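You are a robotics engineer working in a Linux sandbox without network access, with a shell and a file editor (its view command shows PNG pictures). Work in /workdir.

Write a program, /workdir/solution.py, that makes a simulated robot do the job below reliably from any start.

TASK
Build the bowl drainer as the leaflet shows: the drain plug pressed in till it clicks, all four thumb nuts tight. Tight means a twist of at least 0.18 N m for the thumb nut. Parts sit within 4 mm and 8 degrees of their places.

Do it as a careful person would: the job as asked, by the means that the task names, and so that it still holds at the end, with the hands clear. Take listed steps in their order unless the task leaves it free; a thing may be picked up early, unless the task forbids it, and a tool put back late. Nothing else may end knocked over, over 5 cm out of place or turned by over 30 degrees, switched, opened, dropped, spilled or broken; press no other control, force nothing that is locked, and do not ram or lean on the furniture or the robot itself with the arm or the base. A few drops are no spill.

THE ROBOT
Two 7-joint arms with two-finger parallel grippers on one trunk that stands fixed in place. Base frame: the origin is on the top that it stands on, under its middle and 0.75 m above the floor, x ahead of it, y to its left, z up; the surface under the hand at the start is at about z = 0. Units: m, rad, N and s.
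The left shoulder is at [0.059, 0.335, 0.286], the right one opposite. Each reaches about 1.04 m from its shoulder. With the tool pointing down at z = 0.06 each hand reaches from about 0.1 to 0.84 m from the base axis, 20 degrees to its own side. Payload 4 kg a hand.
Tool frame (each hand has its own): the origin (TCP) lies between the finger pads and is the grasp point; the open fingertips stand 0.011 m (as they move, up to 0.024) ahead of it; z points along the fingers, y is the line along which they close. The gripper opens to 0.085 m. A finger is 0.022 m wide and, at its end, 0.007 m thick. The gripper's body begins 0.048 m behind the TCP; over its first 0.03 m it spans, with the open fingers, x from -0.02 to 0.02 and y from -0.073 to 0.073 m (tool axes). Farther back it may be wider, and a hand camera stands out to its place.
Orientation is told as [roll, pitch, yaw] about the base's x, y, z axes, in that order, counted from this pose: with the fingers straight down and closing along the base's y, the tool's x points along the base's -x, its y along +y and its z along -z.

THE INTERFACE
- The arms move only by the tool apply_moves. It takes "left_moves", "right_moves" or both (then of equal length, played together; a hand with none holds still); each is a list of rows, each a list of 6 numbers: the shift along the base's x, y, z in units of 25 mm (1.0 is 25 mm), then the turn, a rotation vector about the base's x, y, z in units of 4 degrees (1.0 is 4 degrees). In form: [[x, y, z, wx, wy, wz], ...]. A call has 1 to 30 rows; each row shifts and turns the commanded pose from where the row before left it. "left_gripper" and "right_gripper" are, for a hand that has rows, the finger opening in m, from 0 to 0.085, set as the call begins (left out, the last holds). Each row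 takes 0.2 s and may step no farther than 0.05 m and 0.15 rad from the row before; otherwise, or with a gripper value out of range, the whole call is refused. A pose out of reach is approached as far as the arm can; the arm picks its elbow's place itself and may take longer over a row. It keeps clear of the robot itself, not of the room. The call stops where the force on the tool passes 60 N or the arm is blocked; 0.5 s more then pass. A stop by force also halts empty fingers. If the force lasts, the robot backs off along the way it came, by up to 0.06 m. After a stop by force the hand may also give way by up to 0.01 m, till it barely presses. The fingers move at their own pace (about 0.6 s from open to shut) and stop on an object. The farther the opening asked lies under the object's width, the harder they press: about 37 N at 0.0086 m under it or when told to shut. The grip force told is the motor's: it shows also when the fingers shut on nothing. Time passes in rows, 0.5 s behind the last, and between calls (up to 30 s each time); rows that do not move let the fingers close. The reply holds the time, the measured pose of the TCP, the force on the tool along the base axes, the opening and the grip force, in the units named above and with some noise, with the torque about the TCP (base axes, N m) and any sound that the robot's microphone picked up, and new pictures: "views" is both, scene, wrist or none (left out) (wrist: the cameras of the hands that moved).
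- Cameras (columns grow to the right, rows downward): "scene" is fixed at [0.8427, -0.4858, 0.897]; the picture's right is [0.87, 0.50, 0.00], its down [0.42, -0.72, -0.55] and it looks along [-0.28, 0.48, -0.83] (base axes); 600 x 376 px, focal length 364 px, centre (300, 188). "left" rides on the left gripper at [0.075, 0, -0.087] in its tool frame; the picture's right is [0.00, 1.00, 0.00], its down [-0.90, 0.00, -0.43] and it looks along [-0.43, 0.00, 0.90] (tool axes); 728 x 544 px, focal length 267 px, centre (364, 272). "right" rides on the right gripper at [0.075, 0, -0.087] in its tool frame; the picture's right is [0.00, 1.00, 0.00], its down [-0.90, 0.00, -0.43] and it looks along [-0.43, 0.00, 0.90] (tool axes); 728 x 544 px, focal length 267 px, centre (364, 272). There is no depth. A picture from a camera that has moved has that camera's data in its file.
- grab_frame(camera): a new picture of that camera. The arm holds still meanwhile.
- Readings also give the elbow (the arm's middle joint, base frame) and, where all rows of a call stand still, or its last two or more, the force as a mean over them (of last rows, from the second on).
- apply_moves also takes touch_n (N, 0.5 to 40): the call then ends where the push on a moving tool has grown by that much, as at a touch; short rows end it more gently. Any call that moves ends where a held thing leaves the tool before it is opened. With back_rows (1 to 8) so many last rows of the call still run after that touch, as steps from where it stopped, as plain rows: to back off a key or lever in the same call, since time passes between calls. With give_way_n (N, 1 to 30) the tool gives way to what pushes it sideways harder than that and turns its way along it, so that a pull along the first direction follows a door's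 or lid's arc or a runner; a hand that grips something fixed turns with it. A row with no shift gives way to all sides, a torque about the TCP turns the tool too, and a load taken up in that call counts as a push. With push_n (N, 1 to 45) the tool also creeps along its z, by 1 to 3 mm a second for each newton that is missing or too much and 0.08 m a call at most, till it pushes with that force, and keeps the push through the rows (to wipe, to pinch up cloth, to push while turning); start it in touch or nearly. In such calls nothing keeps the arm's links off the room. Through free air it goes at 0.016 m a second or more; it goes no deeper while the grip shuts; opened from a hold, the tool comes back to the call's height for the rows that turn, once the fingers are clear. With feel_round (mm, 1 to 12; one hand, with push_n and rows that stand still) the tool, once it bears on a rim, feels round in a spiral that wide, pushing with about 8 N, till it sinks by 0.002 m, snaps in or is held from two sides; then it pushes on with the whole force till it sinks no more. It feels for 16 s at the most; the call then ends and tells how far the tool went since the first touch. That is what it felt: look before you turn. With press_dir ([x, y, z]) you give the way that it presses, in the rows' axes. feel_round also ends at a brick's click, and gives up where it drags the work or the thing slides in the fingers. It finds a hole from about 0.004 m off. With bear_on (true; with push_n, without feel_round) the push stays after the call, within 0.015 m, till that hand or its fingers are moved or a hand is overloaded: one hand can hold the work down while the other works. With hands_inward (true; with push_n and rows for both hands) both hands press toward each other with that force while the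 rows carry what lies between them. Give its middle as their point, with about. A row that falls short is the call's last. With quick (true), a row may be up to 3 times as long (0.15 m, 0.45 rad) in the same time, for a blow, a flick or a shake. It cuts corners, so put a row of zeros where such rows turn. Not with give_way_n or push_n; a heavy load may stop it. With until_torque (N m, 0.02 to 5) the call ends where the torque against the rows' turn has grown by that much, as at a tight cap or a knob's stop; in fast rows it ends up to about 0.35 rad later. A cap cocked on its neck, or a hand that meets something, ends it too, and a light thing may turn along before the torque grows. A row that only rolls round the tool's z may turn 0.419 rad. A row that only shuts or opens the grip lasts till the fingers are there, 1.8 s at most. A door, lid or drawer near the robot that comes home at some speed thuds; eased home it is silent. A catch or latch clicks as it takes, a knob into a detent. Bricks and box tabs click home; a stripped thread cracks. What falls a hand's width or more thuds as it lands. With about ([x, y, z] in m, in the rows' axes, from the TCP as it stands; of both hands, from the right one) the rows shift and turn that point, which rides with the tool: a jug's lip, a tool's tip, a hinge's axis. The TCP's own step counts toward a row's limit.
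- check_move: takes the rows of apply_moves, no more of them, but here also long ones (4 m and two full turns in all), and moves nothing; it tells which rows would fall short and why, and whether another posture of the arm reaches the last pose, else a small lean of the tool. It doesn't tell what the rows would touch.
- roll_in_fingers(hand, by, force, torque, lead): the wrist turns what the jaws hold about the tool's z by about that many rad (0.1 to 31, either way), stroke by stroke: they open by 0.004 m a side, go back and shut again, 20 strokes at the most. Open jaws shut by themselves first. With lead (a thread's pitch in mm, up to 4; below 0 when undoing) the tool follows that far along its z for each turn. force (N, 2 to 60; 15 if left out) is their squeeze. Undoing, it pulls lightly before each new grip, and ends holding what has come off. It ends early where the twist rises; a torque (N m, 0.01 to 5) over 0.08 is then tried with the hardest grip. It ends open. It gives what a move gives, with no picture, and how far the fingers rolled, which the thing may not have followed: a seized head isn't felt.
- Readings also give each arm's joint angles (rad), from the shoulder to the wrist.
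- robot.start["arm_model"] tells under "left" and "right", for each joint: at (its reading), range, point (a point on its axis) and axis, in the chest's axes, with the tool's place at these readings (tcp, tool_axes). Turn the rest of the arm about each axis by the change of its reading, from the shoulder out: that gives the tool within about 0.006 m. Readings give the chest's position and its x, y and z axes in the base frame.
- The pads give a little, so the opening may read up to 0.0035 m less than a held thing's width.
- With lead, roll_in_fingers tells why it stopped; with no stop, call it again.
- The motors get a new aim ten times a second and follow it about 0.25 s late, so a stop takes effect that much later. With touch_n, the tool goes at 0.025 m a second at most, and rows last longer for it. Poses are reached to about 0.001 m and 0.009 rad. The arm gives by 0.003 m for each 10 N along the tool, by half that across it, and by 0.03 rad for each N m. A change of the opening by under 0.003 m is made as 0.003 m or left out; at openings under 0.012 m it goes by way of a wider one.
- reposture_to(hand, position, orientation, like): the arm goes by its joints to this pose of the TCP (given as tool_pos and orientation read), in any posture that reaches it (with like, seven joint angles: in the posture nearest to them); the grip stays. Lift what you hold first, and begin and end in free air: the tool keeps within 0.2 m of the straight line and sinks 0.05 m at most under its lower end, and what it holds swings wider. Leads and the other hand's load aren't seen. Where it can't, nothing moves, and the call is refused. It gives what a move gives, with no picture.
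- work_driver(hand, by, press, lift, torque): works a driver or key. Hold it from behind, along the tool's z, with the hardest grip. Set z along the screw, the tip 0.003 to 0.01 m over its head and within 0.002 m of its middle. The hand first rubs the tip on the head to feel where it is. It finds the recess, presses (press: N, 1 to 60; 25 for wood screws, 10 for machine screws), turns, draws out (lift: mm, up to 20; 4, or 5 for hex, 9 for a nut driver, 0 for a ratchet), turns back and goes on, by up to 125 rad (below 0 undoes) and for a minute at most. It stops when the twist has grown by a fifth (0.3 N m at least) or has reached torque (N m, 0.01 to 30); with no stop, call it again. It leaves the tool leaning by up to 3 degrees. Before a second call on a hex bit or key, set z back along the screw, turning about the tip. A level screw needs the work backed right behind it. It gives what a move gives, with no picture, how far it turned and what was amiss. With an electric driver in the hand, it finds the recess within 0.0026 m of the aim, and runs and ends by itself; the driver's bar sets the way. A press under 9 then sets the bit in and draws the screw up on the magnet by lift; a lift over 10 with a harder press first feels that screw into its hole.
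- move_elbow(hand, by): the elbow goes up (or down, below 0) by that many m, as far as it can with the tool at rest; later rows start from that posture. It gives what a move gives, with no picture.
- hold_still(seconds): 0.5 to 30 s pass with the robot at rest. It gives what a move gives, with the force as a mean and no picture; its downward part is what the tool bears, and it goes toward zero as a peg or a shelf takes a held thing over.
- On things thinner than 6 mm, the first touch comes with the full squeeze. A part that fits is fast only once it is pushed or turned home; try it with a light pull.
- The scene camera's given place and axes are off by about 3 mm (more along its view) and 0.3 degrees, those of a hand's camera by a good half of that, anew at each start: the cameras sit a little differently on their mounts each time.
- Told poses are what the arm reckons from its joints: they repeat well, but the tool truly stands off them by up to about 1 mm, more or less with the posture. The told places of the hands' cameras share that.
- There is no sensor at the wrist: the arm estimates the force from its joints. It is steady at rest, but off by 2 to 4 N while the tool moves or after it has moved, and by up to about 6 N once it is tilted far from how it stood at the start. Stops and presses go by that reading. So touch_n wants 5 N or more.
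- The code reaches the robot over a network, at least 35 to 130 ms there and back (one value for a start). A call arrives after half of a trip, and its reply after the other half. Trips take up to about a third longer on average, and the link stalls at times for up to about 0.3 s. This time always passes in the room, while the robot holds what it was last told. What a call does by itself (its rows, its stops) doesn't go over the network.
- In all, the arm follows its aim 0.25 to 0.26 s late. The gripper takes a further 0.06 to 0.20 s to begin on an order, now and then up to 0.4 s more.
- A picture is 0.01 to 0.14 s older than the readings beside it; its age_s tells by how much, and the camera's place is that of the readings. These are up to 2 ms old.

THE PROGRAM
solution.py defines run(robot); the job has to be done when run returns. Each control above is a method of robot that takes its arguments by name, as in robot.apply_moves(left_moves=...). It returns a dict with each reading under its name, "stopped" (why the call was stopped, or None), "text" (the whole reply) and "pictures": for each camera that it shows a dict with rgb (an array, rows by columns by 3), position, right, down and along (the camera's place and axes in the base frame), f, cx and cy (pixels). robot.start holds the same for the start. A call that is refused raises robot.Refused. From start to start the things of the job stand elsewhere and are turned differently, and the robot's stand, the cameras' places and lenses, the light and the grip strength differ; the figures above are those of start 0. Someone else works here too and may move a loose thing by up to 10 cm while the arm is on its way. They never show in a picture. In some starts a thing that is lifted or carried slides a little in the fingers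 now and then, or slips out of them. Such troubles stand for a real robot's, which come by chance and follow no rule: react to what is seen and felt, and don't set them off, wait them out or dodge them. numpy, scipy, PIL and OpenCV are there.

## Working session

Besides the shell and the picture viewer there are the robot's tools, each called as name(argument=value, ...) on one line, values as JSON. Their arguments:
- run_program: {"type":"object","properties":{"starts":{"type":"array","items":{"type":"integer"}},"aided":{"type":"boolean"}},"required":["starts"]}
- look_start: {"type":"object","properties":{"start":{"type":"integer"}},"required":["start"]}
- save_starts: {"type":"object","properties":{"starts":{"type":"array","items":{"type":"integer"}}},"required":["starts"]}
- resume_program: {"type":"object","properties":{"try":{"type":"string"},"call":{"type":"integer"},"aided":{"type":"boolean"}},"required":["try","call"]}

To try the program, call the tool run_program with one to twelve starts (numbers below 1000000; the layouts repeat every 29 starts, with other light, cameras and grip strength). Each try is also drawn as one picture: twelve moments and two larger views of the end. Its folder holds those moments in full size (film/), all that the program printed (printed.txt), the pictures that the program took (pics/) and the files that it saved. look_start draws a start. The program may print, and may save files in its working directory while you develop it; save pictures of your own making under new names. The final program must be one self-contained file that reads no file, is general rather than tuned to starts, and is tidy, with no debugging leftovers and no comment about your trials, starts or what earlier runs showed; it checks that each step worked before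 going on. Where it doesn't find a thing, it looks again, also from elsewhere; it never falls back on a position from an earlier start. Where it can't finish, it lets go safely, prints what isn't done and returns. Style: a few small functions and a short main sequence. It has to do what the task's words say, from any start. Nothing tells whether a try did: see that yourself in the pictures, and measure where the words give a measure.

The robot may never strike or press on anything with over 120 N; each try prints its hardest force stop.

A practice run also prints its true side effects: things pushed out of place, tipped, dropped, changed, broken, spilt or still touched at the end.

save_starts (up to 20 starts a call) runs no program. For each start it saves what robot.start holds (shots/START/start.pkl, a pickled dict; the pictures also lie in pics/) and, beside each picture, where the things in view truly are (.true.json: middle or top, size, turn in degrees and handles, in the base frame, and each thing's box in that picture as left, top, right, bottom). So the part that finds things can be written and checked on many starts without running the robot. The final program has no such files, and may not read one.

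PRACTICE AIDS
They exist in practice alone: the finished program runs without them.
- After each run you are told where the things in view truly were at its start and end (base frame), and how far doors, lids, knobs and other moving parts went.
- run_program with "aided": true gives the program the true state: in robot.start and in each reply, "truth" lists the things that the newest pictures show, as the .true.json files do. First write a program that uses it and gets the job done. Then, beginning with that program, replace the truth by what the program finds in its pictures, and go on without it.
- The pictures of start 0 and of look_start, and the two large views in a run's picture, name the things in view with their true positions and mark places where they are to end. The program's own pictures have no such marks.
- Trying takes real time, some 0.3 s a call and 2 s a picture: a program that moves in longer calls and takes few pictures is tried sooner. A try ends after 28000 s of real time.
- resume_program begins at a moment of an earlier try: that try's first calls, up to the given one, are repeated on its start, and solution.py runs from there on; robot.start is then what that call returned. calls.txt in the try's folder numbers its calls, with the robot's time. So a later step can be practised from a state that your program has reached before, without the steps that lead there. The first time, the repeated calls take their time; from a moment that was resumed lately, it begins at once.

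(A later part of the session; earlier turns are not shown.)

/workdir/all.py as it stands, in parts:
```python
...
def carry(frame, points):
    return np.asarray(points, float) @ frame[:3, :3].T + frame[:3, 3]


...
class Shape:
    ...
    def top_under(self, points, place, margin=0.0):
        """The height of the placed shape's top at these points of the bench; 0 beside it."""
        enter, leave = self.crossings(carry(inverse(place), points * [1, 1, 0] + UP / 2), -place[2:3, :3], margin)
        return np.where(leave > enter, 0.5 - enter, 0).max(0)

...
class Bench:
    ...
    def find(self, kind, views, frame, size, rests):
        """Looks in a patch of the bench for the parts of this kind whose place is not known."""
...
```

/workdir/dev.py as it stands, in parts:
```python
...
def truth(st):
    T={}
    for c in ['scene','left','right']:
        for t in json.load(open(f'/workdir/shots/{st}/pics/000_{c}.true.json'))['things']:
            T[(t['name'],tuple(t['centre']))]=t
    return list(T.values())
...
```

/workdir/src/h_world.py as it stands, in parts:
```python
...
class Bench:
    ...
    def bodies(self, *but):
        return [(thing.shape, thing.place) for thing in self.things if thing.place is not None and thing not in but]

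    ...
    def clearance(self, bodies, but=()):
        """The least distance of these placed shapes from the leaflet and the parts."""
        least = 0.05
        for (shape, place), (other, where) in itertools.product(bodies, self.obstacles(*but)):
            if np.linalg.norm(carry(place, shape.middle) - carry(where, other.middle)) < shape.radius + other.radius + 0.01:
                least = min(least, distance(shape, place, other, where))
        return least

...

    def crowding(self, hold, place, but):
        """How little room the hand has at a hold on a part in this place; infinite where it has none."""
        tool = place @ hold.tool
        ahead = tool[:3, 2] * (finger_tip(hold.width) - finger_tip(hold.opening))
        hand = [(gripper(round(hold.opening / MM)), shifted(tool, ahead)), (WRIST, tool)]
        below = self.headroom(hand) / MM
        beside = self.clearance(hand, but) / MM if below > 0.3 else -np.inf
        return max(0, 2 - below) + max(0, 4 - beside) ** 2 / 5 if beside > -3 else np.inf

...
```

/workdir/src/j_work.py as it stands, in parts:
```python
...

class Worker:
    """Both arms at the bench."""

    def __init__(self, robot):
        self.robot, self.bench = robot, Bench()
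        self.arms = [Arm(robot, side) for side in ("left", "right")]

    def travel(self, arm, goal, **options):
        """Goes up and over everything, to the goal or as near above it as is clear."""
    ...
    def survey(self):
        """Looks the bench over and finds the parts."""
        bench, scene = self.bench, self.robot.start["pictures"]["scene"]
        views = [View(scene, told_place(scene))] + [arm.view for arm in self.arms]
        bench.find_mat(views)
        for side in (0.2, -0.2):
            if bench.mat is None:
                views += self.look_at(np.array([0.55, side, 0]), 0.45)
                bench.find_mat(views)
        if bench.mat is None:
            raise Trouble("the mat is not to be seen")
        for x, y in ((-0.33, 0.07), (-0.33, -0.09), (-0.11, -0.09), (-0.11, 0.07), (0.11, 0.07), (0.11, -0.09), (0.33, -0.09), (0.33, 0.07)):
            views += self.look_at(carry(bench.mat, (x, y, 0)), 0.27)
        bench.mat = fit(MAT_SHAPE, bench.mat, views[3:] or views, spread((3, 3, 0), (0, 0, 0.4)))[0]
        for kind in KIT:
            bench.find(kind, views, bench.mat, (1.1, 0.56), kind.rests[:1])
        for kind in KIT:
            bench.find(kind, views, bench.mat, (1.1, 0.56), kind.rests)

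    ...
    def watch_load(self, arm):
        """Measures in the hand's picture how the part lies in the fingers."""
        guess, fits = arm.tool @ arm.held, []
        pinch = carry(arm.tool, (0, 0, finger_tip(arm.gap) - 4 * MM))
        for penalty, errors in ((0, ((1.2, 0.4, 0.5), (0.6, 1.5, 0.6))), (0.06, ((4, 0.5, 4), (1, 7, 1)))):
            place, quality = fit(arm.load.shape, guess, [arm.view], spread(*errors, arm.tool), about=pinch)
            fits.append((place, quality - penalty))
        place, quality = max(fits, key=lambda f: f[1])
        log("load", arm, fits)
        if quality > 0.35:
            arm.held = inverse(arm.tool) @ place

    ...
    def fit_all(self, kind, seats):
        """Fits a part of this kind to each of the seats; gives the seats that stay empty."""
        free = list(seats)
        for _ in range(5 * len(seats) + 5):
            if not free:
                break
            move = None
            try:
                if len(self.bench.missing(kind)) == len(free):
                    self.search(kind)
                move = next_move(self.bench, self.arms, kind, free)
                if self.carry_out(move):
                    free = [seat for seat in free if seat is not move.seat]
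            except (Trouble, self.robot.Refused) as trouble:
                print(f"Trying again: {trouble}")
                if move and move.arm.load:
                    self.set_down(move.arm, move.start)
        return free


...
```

```bash
cd /workdir; awk '/plan rack leg 1.16/{p=1} p{print; n++} n>22{exit}' v/m0.txt | cut -c1-220; grep -n "does not go in" -A14 v/m0.txt | cut -c1-200;  grep "===== side rail" -A25 v/m0.txt | cut -c1-200
```

```text
   plan rack leg 1.16 right 
#109 t181.2 [0.4+0.7s] apply {'right_moves': 17, 'right_gripper': 0.085, 'views': 'wrist'}  
   relocate rack leg q0.91 d[0.  0.2 0.2] r[-0.2  0.1  0.1] err [-0.1  0.2  0.3] tilt 90/90
#110 t182.5 [0.1+0.0s] apply {'right_moves': 1, 'right_gripper': 0.03}  
#111 t184.3 [0.0+0.1s] apply {'right_moves': 6, 'touch_n': 9}  
#112 t185.6 [0.0+0.0s] apply {'right_moves': 1, 'right_gripper': 0.0037}  
#113 t192.2 [0.1+0.2s] apply {'right_moves': 30}  
#114 t193.4 [0.0+0.4s] apply {'right_moves': 3, 'views': 'wrist'}  
   load q0.65 d[-0.3  0.1  0.6] r[-0.1 -0.2  0. ] err [-0.   0.2 -0. ] tilt 0/0
   load q0.66 d[ 0.2  0.  -3.9] r[0.  6.4 0. ] err [-0.   4.9  1.7] tilt 6/0
   tray drip tray q0.74 d[-0.2 -0.1 -0.3] r[0. 0. 0.] err [-0.  -0.1  0. ] tilt 0/0
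#115 t195.2 [0.2+0.5s] apply {'right_moves': 6, 'touch_n': 9, 'views': 'wrist'}  
   load q0.72 d[-0.1  0.  -0.1] r[-0.   0.2  0. ] err [0.  4.8 2.4] tilt 0/7
   load q0.71 d[ 0.1  0.  -2.3] r[-0.   2.6 -0. ] err [0.  5.9 3.2] tilt 2/7
   tray drip tray q0.77 d[ 0.1 -0.  -0.1] r[ 0. -0.  0.] err [ 0.  -0.1 -0.1] tilt 0/0
#116 t196.0 [0.2+0.0s] apply {'right_moves': 1}  
** HIT load-thing
#117 t197.0 [0.0+0.0s] apply {'right_moves': 12, 'touch_n': 7} touch 
   lowered d[-0.  -0.  26.3] r[-0.  0.  0.] F [0 0 0] gap 11.7
** HIT load-thing
#118 t187.8 [0.0+0.0s] apply {'right_moves': 3, 'push_n': 15, 'feel_round': 4}  
   felt d[-0.  -0.  26.3] r[-0.  0.  0.] F [0 0 0] gap 11.7
** HIT load-thing
281:Trying again: the rack leg does not go in
282-#133 t159.0 [0.1+0.6s] apply {'right_moves': 30, 'views': 'wrist'}  
283-   load q0.92 d[ 0.2 -0.  -0.7] r[ 0.   0.4 -0. ] err [-0.2  2.8 -4.7] tilt 90/82
284-   load q0.86 d[ 0.3 -0.  -0.7] r[-0.   0.3 -0. ] err [-0.2  2.8 -4.6] tilt 90/82
285-#134 t160.8 [0.1+0.1s] apply {'right_moves': 8, 'touch_n': 6} touch 
286-#135 t162.1 [0.0+0.4s] apply {'right_moves': 1, 'right_gripper': 0.0237}  
287-#136 t163.1 [0.0+0.0s] apply {'right_moves': 2}  
288-   plan rack leg 1.37 right 
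289-#137 t170.0 [0.3+0.6s] apply {'right_moves': 29, 'right_gripper': 0.085, 'views': 'wrist'}  
290-   relocate rack leg q0.51 d[-2.5 -4.8 -4.7] r[-0.  -0.1 -1. ] err [-1.5 -1.8 -1.9] tilt 90/90
291-#138 t171.3 [0.2+0.0s] apply {'right_moves': 1, 'right_gripper': 0.03}  
292-#139 t174.7 [0.0+0.1s] apply {'right_moves': 14, 'touch_n': 9}  
293-#140 t176.0 [0.0+0.0s] apply {'right_moves': 1, 'right_gripper': 0.0037}  
294-#141 t177.3 [0.0+0.1s] apply {'right_moves': 1, 'right_gripper': 0.03}  
295-#142 t178.5 [0.0+0.0s] apply {'right_moves': 3}  
===== side rail real 140 call 300
   plan side rail 0.39 left 
#301 t602.6 [0.6+0.1s] apply {'right_moves': 27}  
#302 t609.7 [0.1+0.1s] apply {'left_moves': 30, 'left_gripper': 0.085}  
#303 t612.6 [0.0+0.3s] apply {'left_moves': 9, 'left_gripper': 0.085, 'views': 'wrist'}  
   relocate side rail q0.87 d[-0.1  0.2  0.4] r[ 0.1 -0.   0. ] err [-0.   0.1  0.4] tilt 0/0
#304 t613.9 [0.1+0.0s] apply {'left_moves': 1, 'left_gripper': 0.03}  
** HIT hand-wire shelf
#305 t619.7 [0.0+0.2s] apply {'left_moves': 30, 'touch_n': 9} touch 
#306 t622.1 [0.0+0.0s] apply {'left_moves': 9}  
Trying again: the fingers missed the side rail
   plan side rail 0.1 left 
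#307 t626.6 [0.4+0.7s] apply {'left_moves': 17, 'left_gripper': 0.085, 'views': 'wrist'}  
   relocate side rail q0.74 d[-0.1  0.2 -0.1] r[0.1 0.  0.1] err [-0.2  0.2 -0.1] tilt 0/0
#308 t627.9 [0.1+0.0s] apply {'left_moves': 1, 'left_gripper': 0.03}  
#309 t629.3 [0.0+0.0s] apply {'left_moves': 4, 'touch_n': 9}  
#310 t630.6 [0.0+0.0s] apply {'left_moves': 1, 'left_gripper': 0.0055}  
#311 t636.0 [0.1+0.5s] apply {'left_moves': 24, 'views': 'wrist'}  
   load q0.52 d[-0.  -0.   0.3] r[ 0.  -0.2  0.1] err [-0.2  0.  -0.4] tilt 0/0
   load q0.46 d[ 0.8 -0.1 -1.7] r[0.1 1.2 0. ] err [0.4 0.1 1.6] tilt 1/0
   tray drip tray q0.68 d[-0.2  0.2  0.1] r[-0.  -0.1  0.1] err [-0.1  0.2  0.4] tilt 0/0
#312 t637.0 [0.2+0.0s] apply {'left_moves': 2}  
#313 t639.8 [0.0+0.1s] apply {'left_moves': 11, 'touch_n': 7} touch 
   lowered d[ 0.   0.1 -0. ] r[-0. -0.  0.] F [0 0 0] gap 13.5
#314 t630.6 [0.0+0.0s] apply {'left_moves': 6, 'push_n': 20}  a click
   pressed d[ 0.   0.1 -0.5] r[-0. -0.  0.] F [0 0 0] gap 13.5
```

```bash
cd /workdir; python3 - <<'E'
f='src/h_world.py';s=open(f).read()
s=s.replace('''        beside = self.clearance(hand, but) / MM if below > 0.3 else -np.inf
''','''        beside = self.clearance(hand, but) / MM if below > 0.3 and not self.roofed(hand, but) else -np.inf
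''')
s=s.replace('''    def crowding(self''','''    def roofed(self, bodies, but):
        """Whether something stands over these placed shapes, so that they cannot come straight down."""
        points = np.vstack([carry(place, shape.hull_points) for shape, place in bodies])
        return any((shape.top_under(points, place, 4 * MM) > points[:, 2] + 0.01).any()
                   for shape, place in self.bodies(*but) if place[2, 3] > 0.05)

    def crowding(self''')
open(f,'w').write(s)
f='src/j_work.py';s=open(f).read()
s=s.replace("(0.06, ((4, 0.5, 4), (1, 7, 1)))","(0.12, ((4, 0.5, 4), (1, 7, 1)))")
s=s.replace("range(5 * len(seats) + 5)","range(TRIES * (len(seats) + 1))")
s=s.replace('''class Worker:''','''TRIES = 2


class Worker:''')
open(f,'w').write(s)
E
python3 -c "
from dev import *
print([(st,[t['yaw'] for t in truth(st) if t['name']=='drip tray'][0]) for st in range(29)])"
cat > sum.sh <<'E'
grep -hE "plan|Trying|HIT|RESULT|END|short|Error|Trace|found.*None|\*\*" "$@" | cut -c1-250
E
(timeout 560 python3 mock.py 0 > v/m0.txt 2>&1 &  timeout 560 python3 mock.py 5 > v/m5.txt 2>&1; wait); sh sum.sh v/m0.txt v/m5.txt
```

```text
[(0, 90.0), (1, 90.0), (2, 90.0), (3, 135.0), (4, 135.0), (5, 90.0), (6, 90.0), (7, 90.0), (8, 135.0), (9, 91.0), (10, 90.0), (11, 90.0), (12, 135.0), (13, 90.0), (14, 135.0), (15, 135.0), (16, 135.0), (17, 135.0), (18, 90.0), (19, 90.0), (20, 90.0), (21, 90.0), (22, 90.0), (23, 135.0), (24, 135.0), (25, 135.0), (26, 90.0), (27, 135.0), (28, 135.0)]
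   plan wire hoop 3.87 left 
   plan wire hoop 3.91 left 
   plan wire hoop 1.41 left 
   plan drain plug 0.04 left 
   plan spoon holder 0.09 left 
   plan cross divider 0.09 left 
   plan rack leg 1.1 left 
   plan rack leg 1.12 left 
   plan rack leg 1.45 right 
   plan rack leg 1.16 right 
   plan wire shelf 0.96 right 
   plan side rail 0.4 left 
   plan side rail 1.67 left 
   plan thumb nut 0.01 left 
   plan thumb nut 0.02 left 
   plan thumb nut 0.03 left 
   plan thumb nut 2.11 left 
END real 62 in calls 29 calls 199 pics 60
RESULT 0 sim 493 real 62 unseated [] hits Counter()
   plan wire hoop 3.6 left 
   plan wire hoop 3.51 left 
   plan wire hoop 1.48 left 
   plan drain plug 0.04 left 
** HIT load-thing
** HIT load-thing
** HIT load-thing
** HIT load-thing
** HIT load-thing
** HIT load-thing
** HIT load-thing
** HIT load-thing
** HIT load-thing
Trying again: the drain plug does not go in
   plan drain plug 0.08 left 
Trying again: the drain plug is not where it was
   plan drain plug 3.32 left 
   plan spoon holder 0.88 left 
   plan cross divider 0.09 left 
   plan rack leg 1.1 left 
   plan rack leg 1.11 left 
   plan rack leg 1.44 right 
   plan rack leg 1.15 right 
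   plan wire shelf 0.95 right 
   plan side rail 0.73 left 
   plan side rail 1.49 left 
   plan thumb nut 0.01 left 
   plan thumb nut 0.03 left 
   plan thumb nut 0.52 left 
   plan thumb nut 7.02 left relay
Trying again: the thumb nut lies otherwise than it seemed
   plan thumb nut 6.85 left relay
   plan thumb nut 0.31 right 
END real 80 in calls 34 calls 241 pics 69
RESULT 5 sim 533 real 80 unseated [] hits Counter({'load-thing(touch)': 9})
```

```bash
cd /workdir; python3 - <<'E'
f='src/j_work.py';s=open(f).read()
s=s.replace('''        for kind in KIT:
            bench.find(kind, views, bench.mat, (1.1, 0.56), kind.rests[:1])
''','')
open(f,'w').write(s)
E
cat > build.sh <<'E'
cd /workdir; cat src/[a-z]_*.py z_dev.py $1 > solution.py; python3 -c "import solution"
E
(timeout 560 python3 mock.py 17 > v/m0.txt 2>&1 &  timeout 560 python3 mock.py 5 > v/m5.txt 2>&1; wait); sh sum.sh v/m0.txt v/m5.txt; sh build.sh
```

```text
   found drain plug None
   plan wire hoop 2.9 right 
   plan wire hoop 4.3 right 
   plan wire hoop 0.93 right 
   plan drain plug 4.91 left 
   plan spoon holder 0.01 left 
   plan cross divider 0.12 left 
   plan rack leg 1.4 right 
   plan rack leg 1.12 right 
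** HIT load-thing
** HIT load-thing
** HIT load-thing
** HIT load-thing
** HIT load-thing
** HIT load-thing
** HIT load-thing
** HIT load-thing
** HIT load-thing
Trying again: the rack leg does not go in
   plan rack leg 0.99 right 
   plan rack leg 1.14 right 
** HIT load-thing
** HIT load-thing
** HIT load-thing
** HIT load-thing
** HIT load-thing
** HIT load-thing
** HIT load-thing
** HIT load-thing
** HIT load-thing
Trying again: the rack leg does not go in
   plan rack leg 1.01 right 
   plan rack leg 2.14 right 
   plan wire shelf 1.22 right 
   plan side rail 0.09 right 
   plan side rail 1.53 right 
   plan thumb nut 0.01 right 
   plan thumb nut 0.02 right 
   plan thumb nut 0.04 right 
   plan thumb nut 0.61 right 
Trying again: the thumb nut is not where it was
   plan thumb nut 4.71 left relay
   plan thumb nut 0.89 right 
END real 125 in calls 46 calls 281 pics 83
RESULT 17 sim 546 real 125 unseated [] hits Counter({'load-thing(touch)': 18})
   plan wire hoop 3.6 left 
   plan wire hoop 3.51 left 
   plan wire hoop 1.48 left 
   plan drain plug 7.39 left 
** HIT load-thing
** HIT load-thing
   plan spoon holder 0.88 left 
   plan cross divider 0.09 left 
   plan rack leg 1.1 left 
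   plan rack leg 1.11 left 
   plan rack leg 1.44 right 
   plan rack leg 1.15 right 
   plan wire shelf 0.95 right 
   plan side rail 0.73 left 
   plan side rail 1.55 left 
   plan thumb nut 0.01 left 
   plan thumb nut 0.02 left 
Trying again: the thumb nut is not where it was
   plan thumb nut 0.03 left 
   plan thumb nut 0.53 left 
   plan thumb nut 6.89 left relay
   plan thumb nut 0.31 right 
END real 129 in calls 45 calls 222 pics 70
RESULT 5 sim 569 real 129 unseated ['drain plug'] hits Counter({'load-thing(touch)': 2, 'dropped drain plug 12': 1})
```

run_program(starts=[0,17], aided=true)

```text
start 0: the program ran to its end; ended at 1120 s after 262 calls; force stops 0; side effects: none; picture: runs/006_start0/film.png
truly, at the start (base frame, m): drip tray middle [0.462, 0.0, 0.021], turned 90.0 degrees; wire hoop middle [0.417, 0.205, 0.04], turned 86.0 degrees; wire hoop middle [0.417, 0.255, 0.04], turned 90.0 degrees; wire hoop middle [0.417, 0.305, 0.04], turned 94.0 degrees; rack leg middle [0.572, -0.333, 0.013], turned -85.0 degrees; rack leg middle [0.622, -0.333, 0.013], turned -85.0 degrees; rack leg middle [0.594, -0.128, 0.013], turned -85.0 degrees; rack leg middle [0.642, -0.128, 0.013], turned -85.0 degrees; wire shelf middle [0.452, -0.31, 0.012], turned 92.0 degrees; side rail middle [0.594, 0.07, 0.013], turned 178.0 degrees; side rail middle [0.678, 0.309, 0.013], turned -177.0 degrees; spoon holder middle [0.527, 0.23, 0.041], turned 96.0 degrees; cross divider middle [0.513, 0.298, 0.048], turned 8.0 degrees; drain plug middle [0.533, 0.378, 0.017], turned 3.0 degrees; thumb nut middle [0.663, 0.099, 0.014], turned -57.0 degrees; thumb nut middle [0.581, 0.35, 0.014], turned 109.0 degrees
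truly, at the end (base frame, m): drip tray middle [0.466, -0.007, 0.021], turned 89.0 degrees; wire hoop middle [0.466, 0.01, 0.046], turned 89.0 degrees; wire hoop middle [0.465, -0.042, 0.046], turned 89.0 degrees; wire hoop middle [0.464, -0.094, 0.046], turned 89.0 degrees; rack leg middle [0.531, 0.061, 0.089], turned 89.0 degrees; rack leg middle [0.526, -0.149, 0.089], turned 88.0 degrees; rack leg middle [0.403, 0.065, 0.089], turned -93.0 degrees; rack leg middle [0.398, -0.145, 0.089], turned -91.0 degrees; wire shelf middle [0.465, -0.041, 0.138], turned 89.0 degrees; side rail middle [0.463, -0.147, 0.151], turned -92.0 degrees; side rail middle [0.467, 0.064, 0.15], turned -91.0 degrees; spoon holder middle [0.434, 0.117, 0.047], turned 179.0 degrees; cross divider middle [0.433, 0.116, 0.058], turned -1.0 degrees; drain plug middle [0.513, 0.115, 0.028], turned -74.0 degrees; thumb nut middle [0.526, -0.149, 0.168], turned 111.0 degrees; thumb nut middle [0.403, 0.065, 0.165], turned 29.0 degrees
ps so far: 5
   load q0.74 d[-0.  -0.   0.4] r[0.  0.9 0.1] err [-0.7 -0.2 -1.6] tilt 1/4
   load q0.63 d[-0.7  0.   1.2] r[-0.   0.6  0.2] err [-1.2 -0.  -2.4] tilt 1/4
   tray drip tray q0.75 d[ 0.1 -0.2 -0.1] r[ 0. -0.  0.] err [-0.6 -0.8  0.2] tilt 0/0
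#255 t1040.8 [0.3+1.9s] apply {'left_moves': 1}  left joints allow a turn about the tool's z of: [3.491, -2.793] | hardest press of base, trunk or arm so far: 69 N | stops so far: 5
#256 t1042.9 [0.0+7.9s] apply {'left_moves': 7, 'touch_n': 7} stopped in row 7 (left hand): the force on the tool changed by as much as was asked; the commanded pose now lies on the row's line, as far along as the tool got left joints allow a turn about the tool's z of: [3.491, -2.793] | hardest press of base, trunk or arm so far: 69 N | stops so far: 5 | stopped in row 7 (left hand): the force on the tool changed by as much as was asked; the commanded pose now lies on the row's line, as far along as the tool got
   lowered d[0.6 0.1 5.3] r[ 0.3 -0.2 -0.1] F [ 0.2 -0.9  2.3] gap 24.9
#257 t1104.6 [0.0+192.7s] roll_ {'hand': 'left', 'by': 15.7, 'force': 20, 'torque': 0.27, 'lead': 1.0}  hardest press of base, trunk or arm so far: 69 N | stops so far: 5 | fingers rolled: 15.708 | strokes: 6
   rolled d[ 2.  -2.9  5.1] r[ -11.3    5.7 -179. ] F [ 2.1  0.6 -1.8] gap 38.0
#258 t1105.8 [0.0+1.9s] apply {'left_moves': 1, 'left_gripper': 0.042}  left joints allow a turn about the tool's z of: [0.349, -5.934] | hardest press of base, trunk or arm so far: 69 N | stops so far: 5
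#259 t1106.9 [0.0+2.6s] apply {'left_moves': 3, 'views': 'wrist'}  left joints allow a turn about the tool's z of: [0.349, -5.934] | hardest press of base, trunk or arm so far: 69 N | stops so far: 5
   tray drip tray q0.53 d[ 1.3 -5.2 -0.1] r[-0.   0.  -0.1] err [-1.4 -1.   0.2] tilt 0/0
   inspect thumb nut q0.72 d[-0.8  1.3  3.4] r[3.4 3.8 0.6] err [-1.4  0.3 -0.3] tilt 5/0
#260 t1113.9 [0.4+7.4s] apply {'left_moves': 30}  left joints allow a turn about the tool's z of: [3.491, -2.618] | hardest press of base, trunk or arm so far: 69 N | stops so far: 5
#261 t1118.8 [0.0+4.6s] apply {'left_moves': 22}  left joints allow a turn about the tool's z of: [5.411, -0.698] | hardest press of base, trunk or arm so far: 69 N | stops so far: 5
#262 t1120.4 [0.0+1.8s] apply {'right_moves': 5}  right joints allow a turn about the tool's z of: [0.698, -5.411] | hardest press of base, trunk or arm so far: 69 N | stops so far: 5
END real 3011 in calls 2925 calls 262 pics 87

start 17: the program ran to its end; ended at 1007 s after 224 calls; force stops 0; side effects: none; picture: runs/006_start17/film.png
truly, at the start (base frame, m): drip tray middle [0.539, -0.168, 0.021], turned 135.0 degrees; wire hoop middle [0.362, -0.055, 0.04], turned 131.0 degrees; wire hoop middle [0.327, -0.02, 0.04], turned 135.0 degrees; wire hoop middle [0.291, 0.016, 0.04], turned 139.0 degrees; rack leg middle [0.852, -0.326, 0.013], turned -41.0 degrees; rack leg middle [0.887, -0.291, 0.013], turned -41.0 degrees; rack leg middle [0.723, -0.165, 0.013], turned -41.0 degrees; rack leg middle [0.757, -0.132, 0.013], turned -41.0 degrees; wire shelf middle [0.751, -0.395, 0.012], turned 136.0 degrees; side rail middle [0.583, -0.025, 0.013], turned -137.0 degrees; side rail middle [0.577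, 0.045, 0.013], turned -144.0 degrees; spoon holder middle [0.434, 0.045, 0.041], turned 61.0 degrees; cross divider middle [0.429, 0.211, 0.048], turned -13.0 degrees; drain plug middle [0.26, 0.207, 0.014], turned 43.0 degrees; thumb nut middle [0.533, 0.158, 0.011], turned -166.0 degrees; thumb nut middle [0.329, 0.158, 0.014], turned -117.0 degrees
truly, at the end (base frame, m): drip tray middle [0.537, -0.168, 0.021], turned 135.0 degrees; wire hoop middle [0.525, -0.156, 0.046], turned 135.0 degrees; wire hoop middle [0.562, -0.193, 0.046], turned 135.0 degrees; wire hoop middle [0.599, -0.23, 0.046], turned 135.0 degrees; rack leg middle [0.533, -0.074, 0.089], turned -45.0 degrees; rack leg middle [0.682, -0.222, 0.089], turned -47.0 degrees; rack leg middle [0.591, -0.313, 0.089], turned -45.0 degrees; rack leg middle [0.442, -0.165, 0.089], turned 135.0 degrees; wire shelf middle [0.563, -0.194, 0.138], turned 136.0 degrees; side rail middle [0.638, -0.267, 0.15], turned -45.0 degrees; side rail middle [0.488, -0.12, 0.151], turned -44.0 degrees; spoon holder middle [0.425, -0.106, 0.047], turned 45.0 degrees; cross divider middle [0.426, -0.106, 0.058], turned -45.0 degrees; drain plug middle [0.485, -0.051, 0.034], turned 64.0 degrees; thumb nut middle [0.682, -0.222, 0.165], turned 34.0 degrees; thumb nut middle [0.442, -0.165, 0.168], turned 24.0 degrees
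1, -2.967]
   load q0.74 d[-0.2  0.   0.3] r[ 0.2  0.3 -0.1] err [ 0.2  0.1 -0.9] tilt 0/4
   load q0.63 d[-0.9 -0.   1.2] r[ 0.3 -0.  -0.1] err [-0.5 -0.2 -1.7] tilt 0/4
   tray drip tray q0.75 d[ 0.1  0.2 -0.2] r[-0. -0.  0.] err [ 1.4  0.2 -0.6] tilt 0/0
#215 t806.0 [0.2+1.7s] apply {'right_moves': 1}  right joints allow a turn about the tool's z of: [3.491, -2.967]
#216 t808.2 [0.0+4.1s] apply {'right_moves': 7, 'touch_n': 7} stopped in row 7 (right hand): the force on the tool changed by as much as was asked; the commanded pose now lies on the row's line, as far along as the tool got right joints allow a turn about the tool's z of: [3.491, -2.967] | stopped in row 7 (right hand): the force on the tool changed by as much as was asked; the commanded pose now lies on the row's line, as far along as the tool got
   lowered d[0.8 0.6 6.3] r[-0.1 -0.5  0.3] F [-0.1 -2.4  0.9] gap 24.8
#217 t871.5 [0.0+124.4s] roll_ {'hand': 'right', 'by': 15.7, 'force': 20, 'torque': 0.27, 'lead': 1.0}  fingers rolled: 15.708 | strokes: 6
   rolled d[1.7 0.3 5.1] r[ -10.1   -5.1 -179.6] F [-0.1 -1.2  1.1] gap 38.0
#218 t931.3 [0.0+133.1s] roll_ {'hand': 'right', 'by': 15.7, 'force': 20, 'torque': 0.27, 'lead': 1.0}  fingers rolled: 12.566 | strokes: 5
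   rolled d[ 2.4 -1.3  3.6] r[ 10.2   5.6 179.3] F [-0.8 -0.3 -0.2] gap 38.0
#219 t995.0 [0.0+153.6s] roll_ {'hand': 'right', 'by': 15.7, 'force': 20, 'torque': 0.27, 'lead': 1.0} the twist at the wrist rose to the torque asked for fingers rolled: 9.652 | strokes: 6 | stopped: the twist at the wrist rose to the torque asked for
   rolled d[ 2.5 -1.4  4.1] r[ -1.6  -1.  -33.2] F [-0.9 -1.6  0.2] gap 38.0
#220 t996.3 [0.0+2.4s] apply {'right_moves': 1, 'right_gripper': 0.042}  right joints allow a turn about the tool's z of: [2.967, -3.665]
#221 t997.5 [0.0+3.2s] apply {'right_moves': 3, 'views': 'wrist'}  right joints allow a turn about the tool's z of: [2.967, -3.665]
   tray drip tray q0.73 d[ 0.6 -0.9 -0.3] r[ 0.  -0.  -0.1] err [ 1.  -0.7 -0.9] tilt 0/0
   inspect thumb nut q0.71 d[0.1 0.4 0.2] r[ 0.4 -3.2  7.9] err [-0.2  0.4 -1.3] tilt 3/0
#222 t999.5 [0.3+2.6s] apply {'left_moves': 5}  left joints allow a turn about the tool's z of: [5.411, -0.698]
#223 t1006.2 [0.1+8.0s] apply {'right_moves': 30}  right joints allow a turn about the tool's z of: [0.698, -5.411]
#224 t1007.2 [0.0+1.3s] apply {'right_moves': 2}  right joints allow a turn about the tool's z of: [0.698, -5.411]
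END real 2586 in calls 2516 calls 224 pics 69
```

```bash
cd /workdir; ls runs runs/006_start0 runs/006_start17; head -12 v/load.txt; cat > clean.sh <<'E'
sed -E "s/(left|right) joints allow a turn about the tool's z of: \[[^]]*\]( \| )?//; s/; the commanded pose now lies on the row's line, as far along as the tool got//g; s/\| stopped in row.*//; s/the force on the tool changed by as much as was asked/TOUCH/; s/hardest press of base, trunk or arm so far/HARD/; s/_moves//; s/'//g; s/, views: wrist/ V/; s/(left|right)_gripper/g/" "$@"
E
sh clean.sh runs/006_start0/printed.txt | cut -c1-230 | sed -n '14,135p'
```

```text
runs:
003_start1
004_start1
005_start0
006_start0
006_start17

runs/006_start0:
calls.txt
film
film.png
pics
printed.txt
solution.py

runs/006_start17:
calls.txt
film
film.png
pics
printed.txt
solution.py
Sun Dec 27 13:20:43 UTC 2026
0.17 0.83 0.60 2/127 2305
USER       PID %CPU %MEM    VSZ   RSS TTY      STAT START   TIME COMMAND
agent     2306 50.0  0.1   7112  4220 ?        R    13:20   0:00 ps aux --sort=-%cpu
root         1  0.3  0.3  66900 12892 ?        S<Ll 10:37   0:31 /process_api --firecracker-init --addr 0.0.0.0:2024 --max-ws-buffer-size 32768 --block-local-co
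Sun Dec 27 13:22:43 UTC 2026
0.09 0.57 0.53 1/127 2311
USER       PID %CPU %MEM    VSZ   RSS TTY      STAT START   TIME COMMAND
root         1  0.3  0.3  66900 12892 ?        S<Ll 10:37   0:31 /process_api --firecracker-init --addr 0.0.0.0:2024 --max-ws-buffer-size 32768 --block-local-co
root      1160  0.0  0.0      0     0 ?        I    12:07   0:00 [kworker/0:2-cgroup_pidlist_destroy]
   find drip tray [(0.75, 0.7, [462, 0, 21], 0), (0.55, 0.52, [462, -70, 21], 0), (0.46, 0.3, [462, 20, 21], 0), (0.45, 0.25, [463, -210, 21], 0)]
   find wire shelf [(0.81, 0.79, [453, -310, 13], 0), (0.69, 0.63, [452, -287, 13], 0), (0.69, 0.66, [453, -332, 13], 0), (0.65, 0.61, [454, -354, 13], 0)]
   find spoon holder [(0.72, 0.73, [527, 230, 41], 180), (0.72, 0.77, [527, 230, 41], 0), (0.49, 0.27, [535, 231, 32], 90)]
   find wire hoop [(0.68, 0.73, [417, 255, 40], 0), (0.65, 0.71, [417, 205, 40], 0), (0.64, 0.76, [417, 305, 41], 0), (0.48, 0.16, [573, -326, 40], 0), (0.48, 0.14, [572, -373, 40], 0), (0.46, 0.14, [623, -325, 40], 1), (0.45, 0.1
   find rack leg [(0.84, 0.59, [594, -159, 13], 90), (0.83, 0.71, [594, -129, 13], 90), (0.83, 0.59, [642, -159, 13], 90), (0.82, 0.7, [642, -129, 13], 90), (0.77, 0.33, [592, 42, 13], 90), (0.77, 0.74, [622, -334, 13], 90), (0.76
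   find side rail [(0.79, 0.56, [593, 70, 14], 90), (0.76, 0.82, [594, 70, 13], 0), (0.64, 0.82, [678, 309, 12], 0), (0.61, 0.53, [677, 309, 13], 90), (0.52, 0.4, [678, 314, 12], 107), (0.52, 0.24, [451, 444, 13], 90), (0.51, 0.24
   find thumb nut [(0.67, 0.73, [604, 214, 14], 0), (0.65, 0.78, [581, 350, 14], 0), (0.65, 0.7, [662, 99, 15], 0), (0.65, 0.63, [471, 384, 13], 0), (0.55, 0.46, [581, 350, 18], 177), (0.55, 0.4, [604, 214, 18], 178), (0.54, 0.33,
   find cross divider [(0.56, 0.78, [513, 298, 48], 0), (0.48, 0.15, [360, 248, 48], 0), (0.47, 0.19, [360, 200, 48], 0), (0.47, 0.18, [386, -239, 47], 0), (0.46, 0.14, [394, -362, 48], 0), (0.44, 0.15, [342, -85, 28], 90)]
   find drain plug [(0.55, 0.2, [407, -322, 21], 92), (0.55, 0.19, [399, -233, 21], 95), (0.54, 0.17, [408, -343, 21], 92), (0.54, 0.08, [398, -256, 21], 92), (0.53, 0.29, [493, -364, 19], 88), (0.53, 0.75, [533, 378, 16], 0), (0.
   found drip tray [462.3   0.4  21.2]
   found wire shelf [ 452.6 -309.5   12.7]
   found spoon holder [526.6 229.9  40.9]
   found wire hoop [417.  205.4  40.2]
   found wire hoop [416.8 255.   40.3]
   found wire hoop [416.6 304.8  40.5]
   found rack leg [ 642.3 -129.2   12.9]
   found rack leg [ 594.3 -129.2   13.1]
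   found rack leg [ 572.1 -334.4   13.1]
   found rack leg [ 622.2 -334.1   13.2]
   found side rail [677.6 308.6  12.4]
   found side rail [593.7  70.3  13.1]
   found thumb nut [662.2  99.2  14.5]
   found thumb nut [580.4 349.8  13.9]
   found thumb nut [603.9 213.7  13.8]
   found thumb nut [580.5 349.7  13.8]
   found cross divider [512.7 297.7  47.9]
   found drain plug [532.8 378.2  15.5]
===== wire hoop real 172 call 13
   plan wire hoop 3.84 left 
#14 t88.9 [42.4+49.1s] apply {left: 20, g: 0.085 V}  
   relocate wire hoop q0.79 d[-0.9 -0.4 -0.2] r[-0.2 -0.   0.1] err [-0.9  0.  -0.1] tilt 0/0
#15 t90.4 [0.2+1.8s] apply {left: 1, g: 0.03}  
#16 t94.3 [0.0+6.6s] apply {left: 17, touch_n: 9}  
#17 t95.3 [0.0+3.3s] apply {left: 1, g: 0.0048}  
#18 t98.3 [0.1+9.2s] apply {left: 12 V}  
   load q0.77 d[1.8 0.1 0.4] r[ 0.1  0.5 -0.2] err [-1.2 -1.  -1.1] tilt 1/1
   load q0.66 d[1.  0.1 2. ] r[ 0.1 -1.  -0.2] err [-1.4 -1.  -2.6] tilt 1/1
   tray drip tray q0.67 d[-0.7 -0.8 -0.5] r[ 0.1  0.1 -0. ] err [-0.3 -0.4 -0.4] tilt 0/0
#19 t99.6 [0.4+2.8s] apply {left: 2}  
#20 t101.3 [0.0+6.3s] apply {left: 6, touch_n: 7}  
   lowered d[-0.6 -0.3  0.1] r[ 0.1 -0.1  0.5] F [0.3 0.  4.8] gap 13.9
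#21 t103.1 [0.0+5.6s] apply {left: 6, push_n: 20}  
   pressed d[-0.3 -0.7  0. ] r[ 0.1 -0.1  0.3] F [-3.5  3.4 20.1] gap 13.9
#22 t104.5 [0.0+3.8s] apply {left: 1, g: 0.0259}  
#23 t105.9 [0.0+3.8s] apply {left: 4 V}  
   tray drip tray q0.67 d[ 0.2 -0.1  0.3] r[ 0.  0. -0.] err [-0.1 -0.5 -0.1] tilt 0/0
   inspect wire hoop q0.76 d[-0.7 -0.2 -1. ] r[-0.1 -0.2  0.4] err [-2.  -0.6 -1.2] tilt 0/0
   plan wire hoop 3.97 left 
#24 t110.0 [0.7+7.8s] apply {left: 14, g: 0.085 V}  
   relocate wire hoop q0.81 d[-0.4 -0.7 -0.3] r[ 0.  -0.   0.3] err [-0.6 -0.7 -0. ] tilt 0/0
#25 t111.4 [0.3+2.1s] apply {left: 1, g: 0.03}  
#26 t115.1 [0.0+7.3s] apply {left: 16, touch_n: 9}  
#27 t116.1 [0.0+4.2s] apply {left: 1, g: 0.0048}  
#28 t120.5 [0.1+22.6s] apply {left: 19 V}  
   load q0.81 d[-0.1  0.2  0.6] r[-0.2  1.2  0.1] err [-1.7 -0.3 -0.8] tilt 1/0
   load q0.69 d[-0.8  0.2  1.6] r[-0.2  0.6  0.1] err [-2.2 -0.3 -1.7] tilt 1/0
   tray drip tray q0.71 d[-0.3  0.2 -0.1] r[-0.   0.1 -0. ] err [-0.4 -0.3 -0.2] tilt 0/0
#29 t121.7 [0.2+2.6s] apply {left: 2}  
#30 t123.7 [0.0+6.9s] apply {left: 7, touch_n: 7}  
   lowered d[0.  0.2 0.4] r[-0.  -0.4  0.2] F [-1.8  0.9  4. ] gap 13.9
#31 t125.5 [0.0+7.4s] apply {left: 6, push_n: 20}  
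   pressed d[ 0.1 -0.2 -0.1] r[-0.1 -0.5  0.1] F [-4.7  3.4 19.2] gap 13.9
#32 t126.8 [0.0+5.1s] apply {left: 1, g: 0.0259}  
#33 t128.8 [0.0+5.9s] apply {left: 7 V}  
   tray drip tray q0.73 d[ 0.4  0.1 -0.1] r[0. 0. 0.] err [-1.  -0.2 -0.3] tilt 0/0
   inspect wire hoop q0.80 d[-0.4  0.1 -1.1] r[-0.1 -0.7  0.2] err [-1.8 -0.1 -1.6] tilt 1/0
   plan wire hoop 1.4 left 
#34 t132.9 [0.4+7.1s] apply {left: 16, g: 0.085 V}  
   relocate wire hoop q0.66 d[-0.2 -0.1 -0.1] r[0.  0.3 0.2] err [-0.4 -0.3  0.4] tilt 0/0
#35 t134.4 [0.3+1.9s] apply {left: 1, g: 0.03}  
#36 t136.1 [0.0+2.5s] apply {left: 6, touch_n: 9}  
#37 t137.1 [0.0+2.4s] apply {left: 1, g: 0.0048}  
#38 t141.9 [0.1+10.8s] apply {left: 21 V}  
   load q0.78 d[-0.5  0.1  0.8] r[-0.3  1.3 -0. ] err [-0.8 -0.5 -0.4] tilt 1/0
   load q0.71 d[-2.1  0.2  3.5] r[-0.3 -0.8 -0.1] err [-1.6 -0.5 -2.8] tilt 1/0
   tray drip tray q0.73 d[0.1 0.  0.3] r[ 0.  -0.1 -0. ] err [-0.9 -0.2  0. ] tilt 0/0
#39 t143.2 [0.3+2.2s] apply {left: 2}  
#40 t145.7 [0.0+5.9s] apply {left: 7, touch_n: 7} stopped in row 7 (left hand): TOUCH stopped in row 7 (left hand): the force on the tool changed by as much as was asked
   lowered d[ 0.3 -0.2  1.1] r[ 0.1 -0.3  0.2] F [-0.2  0.   2. ] gap 13.9
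#41 t147.4 [0.0+7.5s] apply {left: 6, push_n: 20}  
   pressed d[ 0.4 -0.5  0.2] r[ 0.1 -0.2  0.1] F [-4.1  5.9 19.6] gap 13.9
#42 t148.8 [0.0+3.4s] apply {left: 1, g: 0.0259}  
#43 t150.8 [0.0+4.4s] apply {left: 7 V}  
   tray drip tray q0.72 d[ 0.1 -0.4 -0.3] r[-0.  0.  0.] err [-0.9 -0.6 -0.3] tilt 0/0
   inspect wire hoop q0.82 d[ 0.  -0.1 -0.4] r[ 0.  -1.2  0.1] err [-1.5 -0.8 -0.9] tilt 1/0
===== drain plug real 389 call 43
   plan drain plug 0.04 left 
#44 t155.5 [0.6+15.2s] apply {left: 18, g: 0.085 V}  
   relocate drain plug q0.63 d[-0.3 -1.  -0.6] r[ 0.1 -0.  -2.7] err [-0.5 -0.8 -2.1] tilt 0/0
#45 t156.9 [0.1+1.4s] apply {left: 1, g: 0.045}  
#46 t160.3 [0.0+3.9s] apply {left: 14, touch_n: 9}  
#47 t161.9 [0.0+3.4s] apply {left: 1, g: 0.02}  
#48 t167.0 [0.1+16.3s] apply {left: 22 V}  
   load q0.60 d[-1.2  0.1 -0.1] r[ 0.  -1.8 -0. ] err [-1.   0.5 -2.2] tilt 2/0
   load q0.49 d[-2.3  0.1  0.5] r[-0.1 -5.1 -0. ] err [-1.4  0.8 -2.8] tilt 5/0
   tray drip tray q0.72 d[ 0.3  0.2 -0. ] r[-0.  -0.  -0.1] err [-0.6 -0.4 -0.3] tilt 0/0
#49 t168.2 [0.5+2.0s] apply {left: 2}  
#50 t170.1 [0.0+4.3s] apply {left: 6, touch_n: 7} stopped in row 6 (left hand): TOUCH stopped in row 6 (left hand): the force on the tool changed by as much as was asked
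   lowered d[-0.2 -0.2  3.2] r[0.1 0.  0.2] F [0.4 0.4 0.4] gap 28.4
#51 t171.9 [0.0+6.0s] apply {left: 6, push_n: 32}  
   pressed d[ 1.4 -0.6 -1.9] r[-0.1 -0.4  0. ] F [-7.1  3.1 30.1] gap 28.7
#52 t173.7 [0.0+4.0s] apply {left: 1, g: 0.0395}  
#53 t174.9 [0.0+2.5s] apply {left: 3 V}  
   tray drip tray q0.72 d[ 2.1 -1.6  0.1] r[-0.  -0.  -0.3] err [-0.5 -0.9 -0.2] tilt 0/0
   inspect drain plug q0.79 d[-1.1 -0.1 -0.9] r[-0.2  1.1  0.3] err [-0.6 -1.3 -0.6] tilt 1/0
===== spoon holder real 449 call 53
   plan spoon holder 0.09 left 
#54 t178.4 [0.6+3.9s] apply {left: 13, g: 0.085 V}  
   relocate spoon holder q0.87 d[-0.3 -0.4  0. ] r[0.  0.1 0.1] err [-0.6 -0.6 -0.1] tilt 0/0
#55 t179.8 [0.1+1.1s] apply {left: 1, g: 0.07}  
#56 t182.2 [0.0+1.8s] apply {left: 9, touch_n: 9}  
#57 t183.3 [0.0+1.8s] apply {left: 1, g: 0.0426}  
#58 t188.0 [0.1+6.3s] apply {left: 20 V}  
   load q0.77 d[-0.9 -0.3 -0.5] r[ 0.3  0.  -0.1] err [-1.2 -0.6 -0.4] tilt 0/0
   load q0.64 d[-0.8 -0.4 -0.6] r[ 0.4  0.  -0.1] err [-1.1 -0.6 -0.3] tilt 0/0
   tray drip tray q0.81 d[-0.2  0.7 -0.1] r[0.  0.1 0. ] err [-0.6 -0.2 -0.3] tilt 0/0
#59 t190.2 [0.3+4.3s] apply {left: 7, touch_n: 9 V}  
   load q0.77 d[ 0.4  0.  -0.1] r[0.  0.2 0.1] err [-0.2 -0.1  0.3] tilt 0/0
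   load q0.64 d[ 0.4 -0.2 -0.2] r[0.2 0.2 0.2] err [-0.2 -0.1  0.3] tilt 1/0
   tray drip tray q0.82 d[-0.1 -0.1  0.2] r[ 0.  0. -0.] err [-0.7 -0.3 -0.1] tilt 0/0
#60 t191.2 [0.3+1.4s] apply {left: 1}  
#61 t192.8 [0.0+3.3s] apply {left: 8, touch_n: 7} stopped in row 5 (left hand): TOUCH stopped in row 5 (left hand): the force on the tool changed by as much as was asked
```

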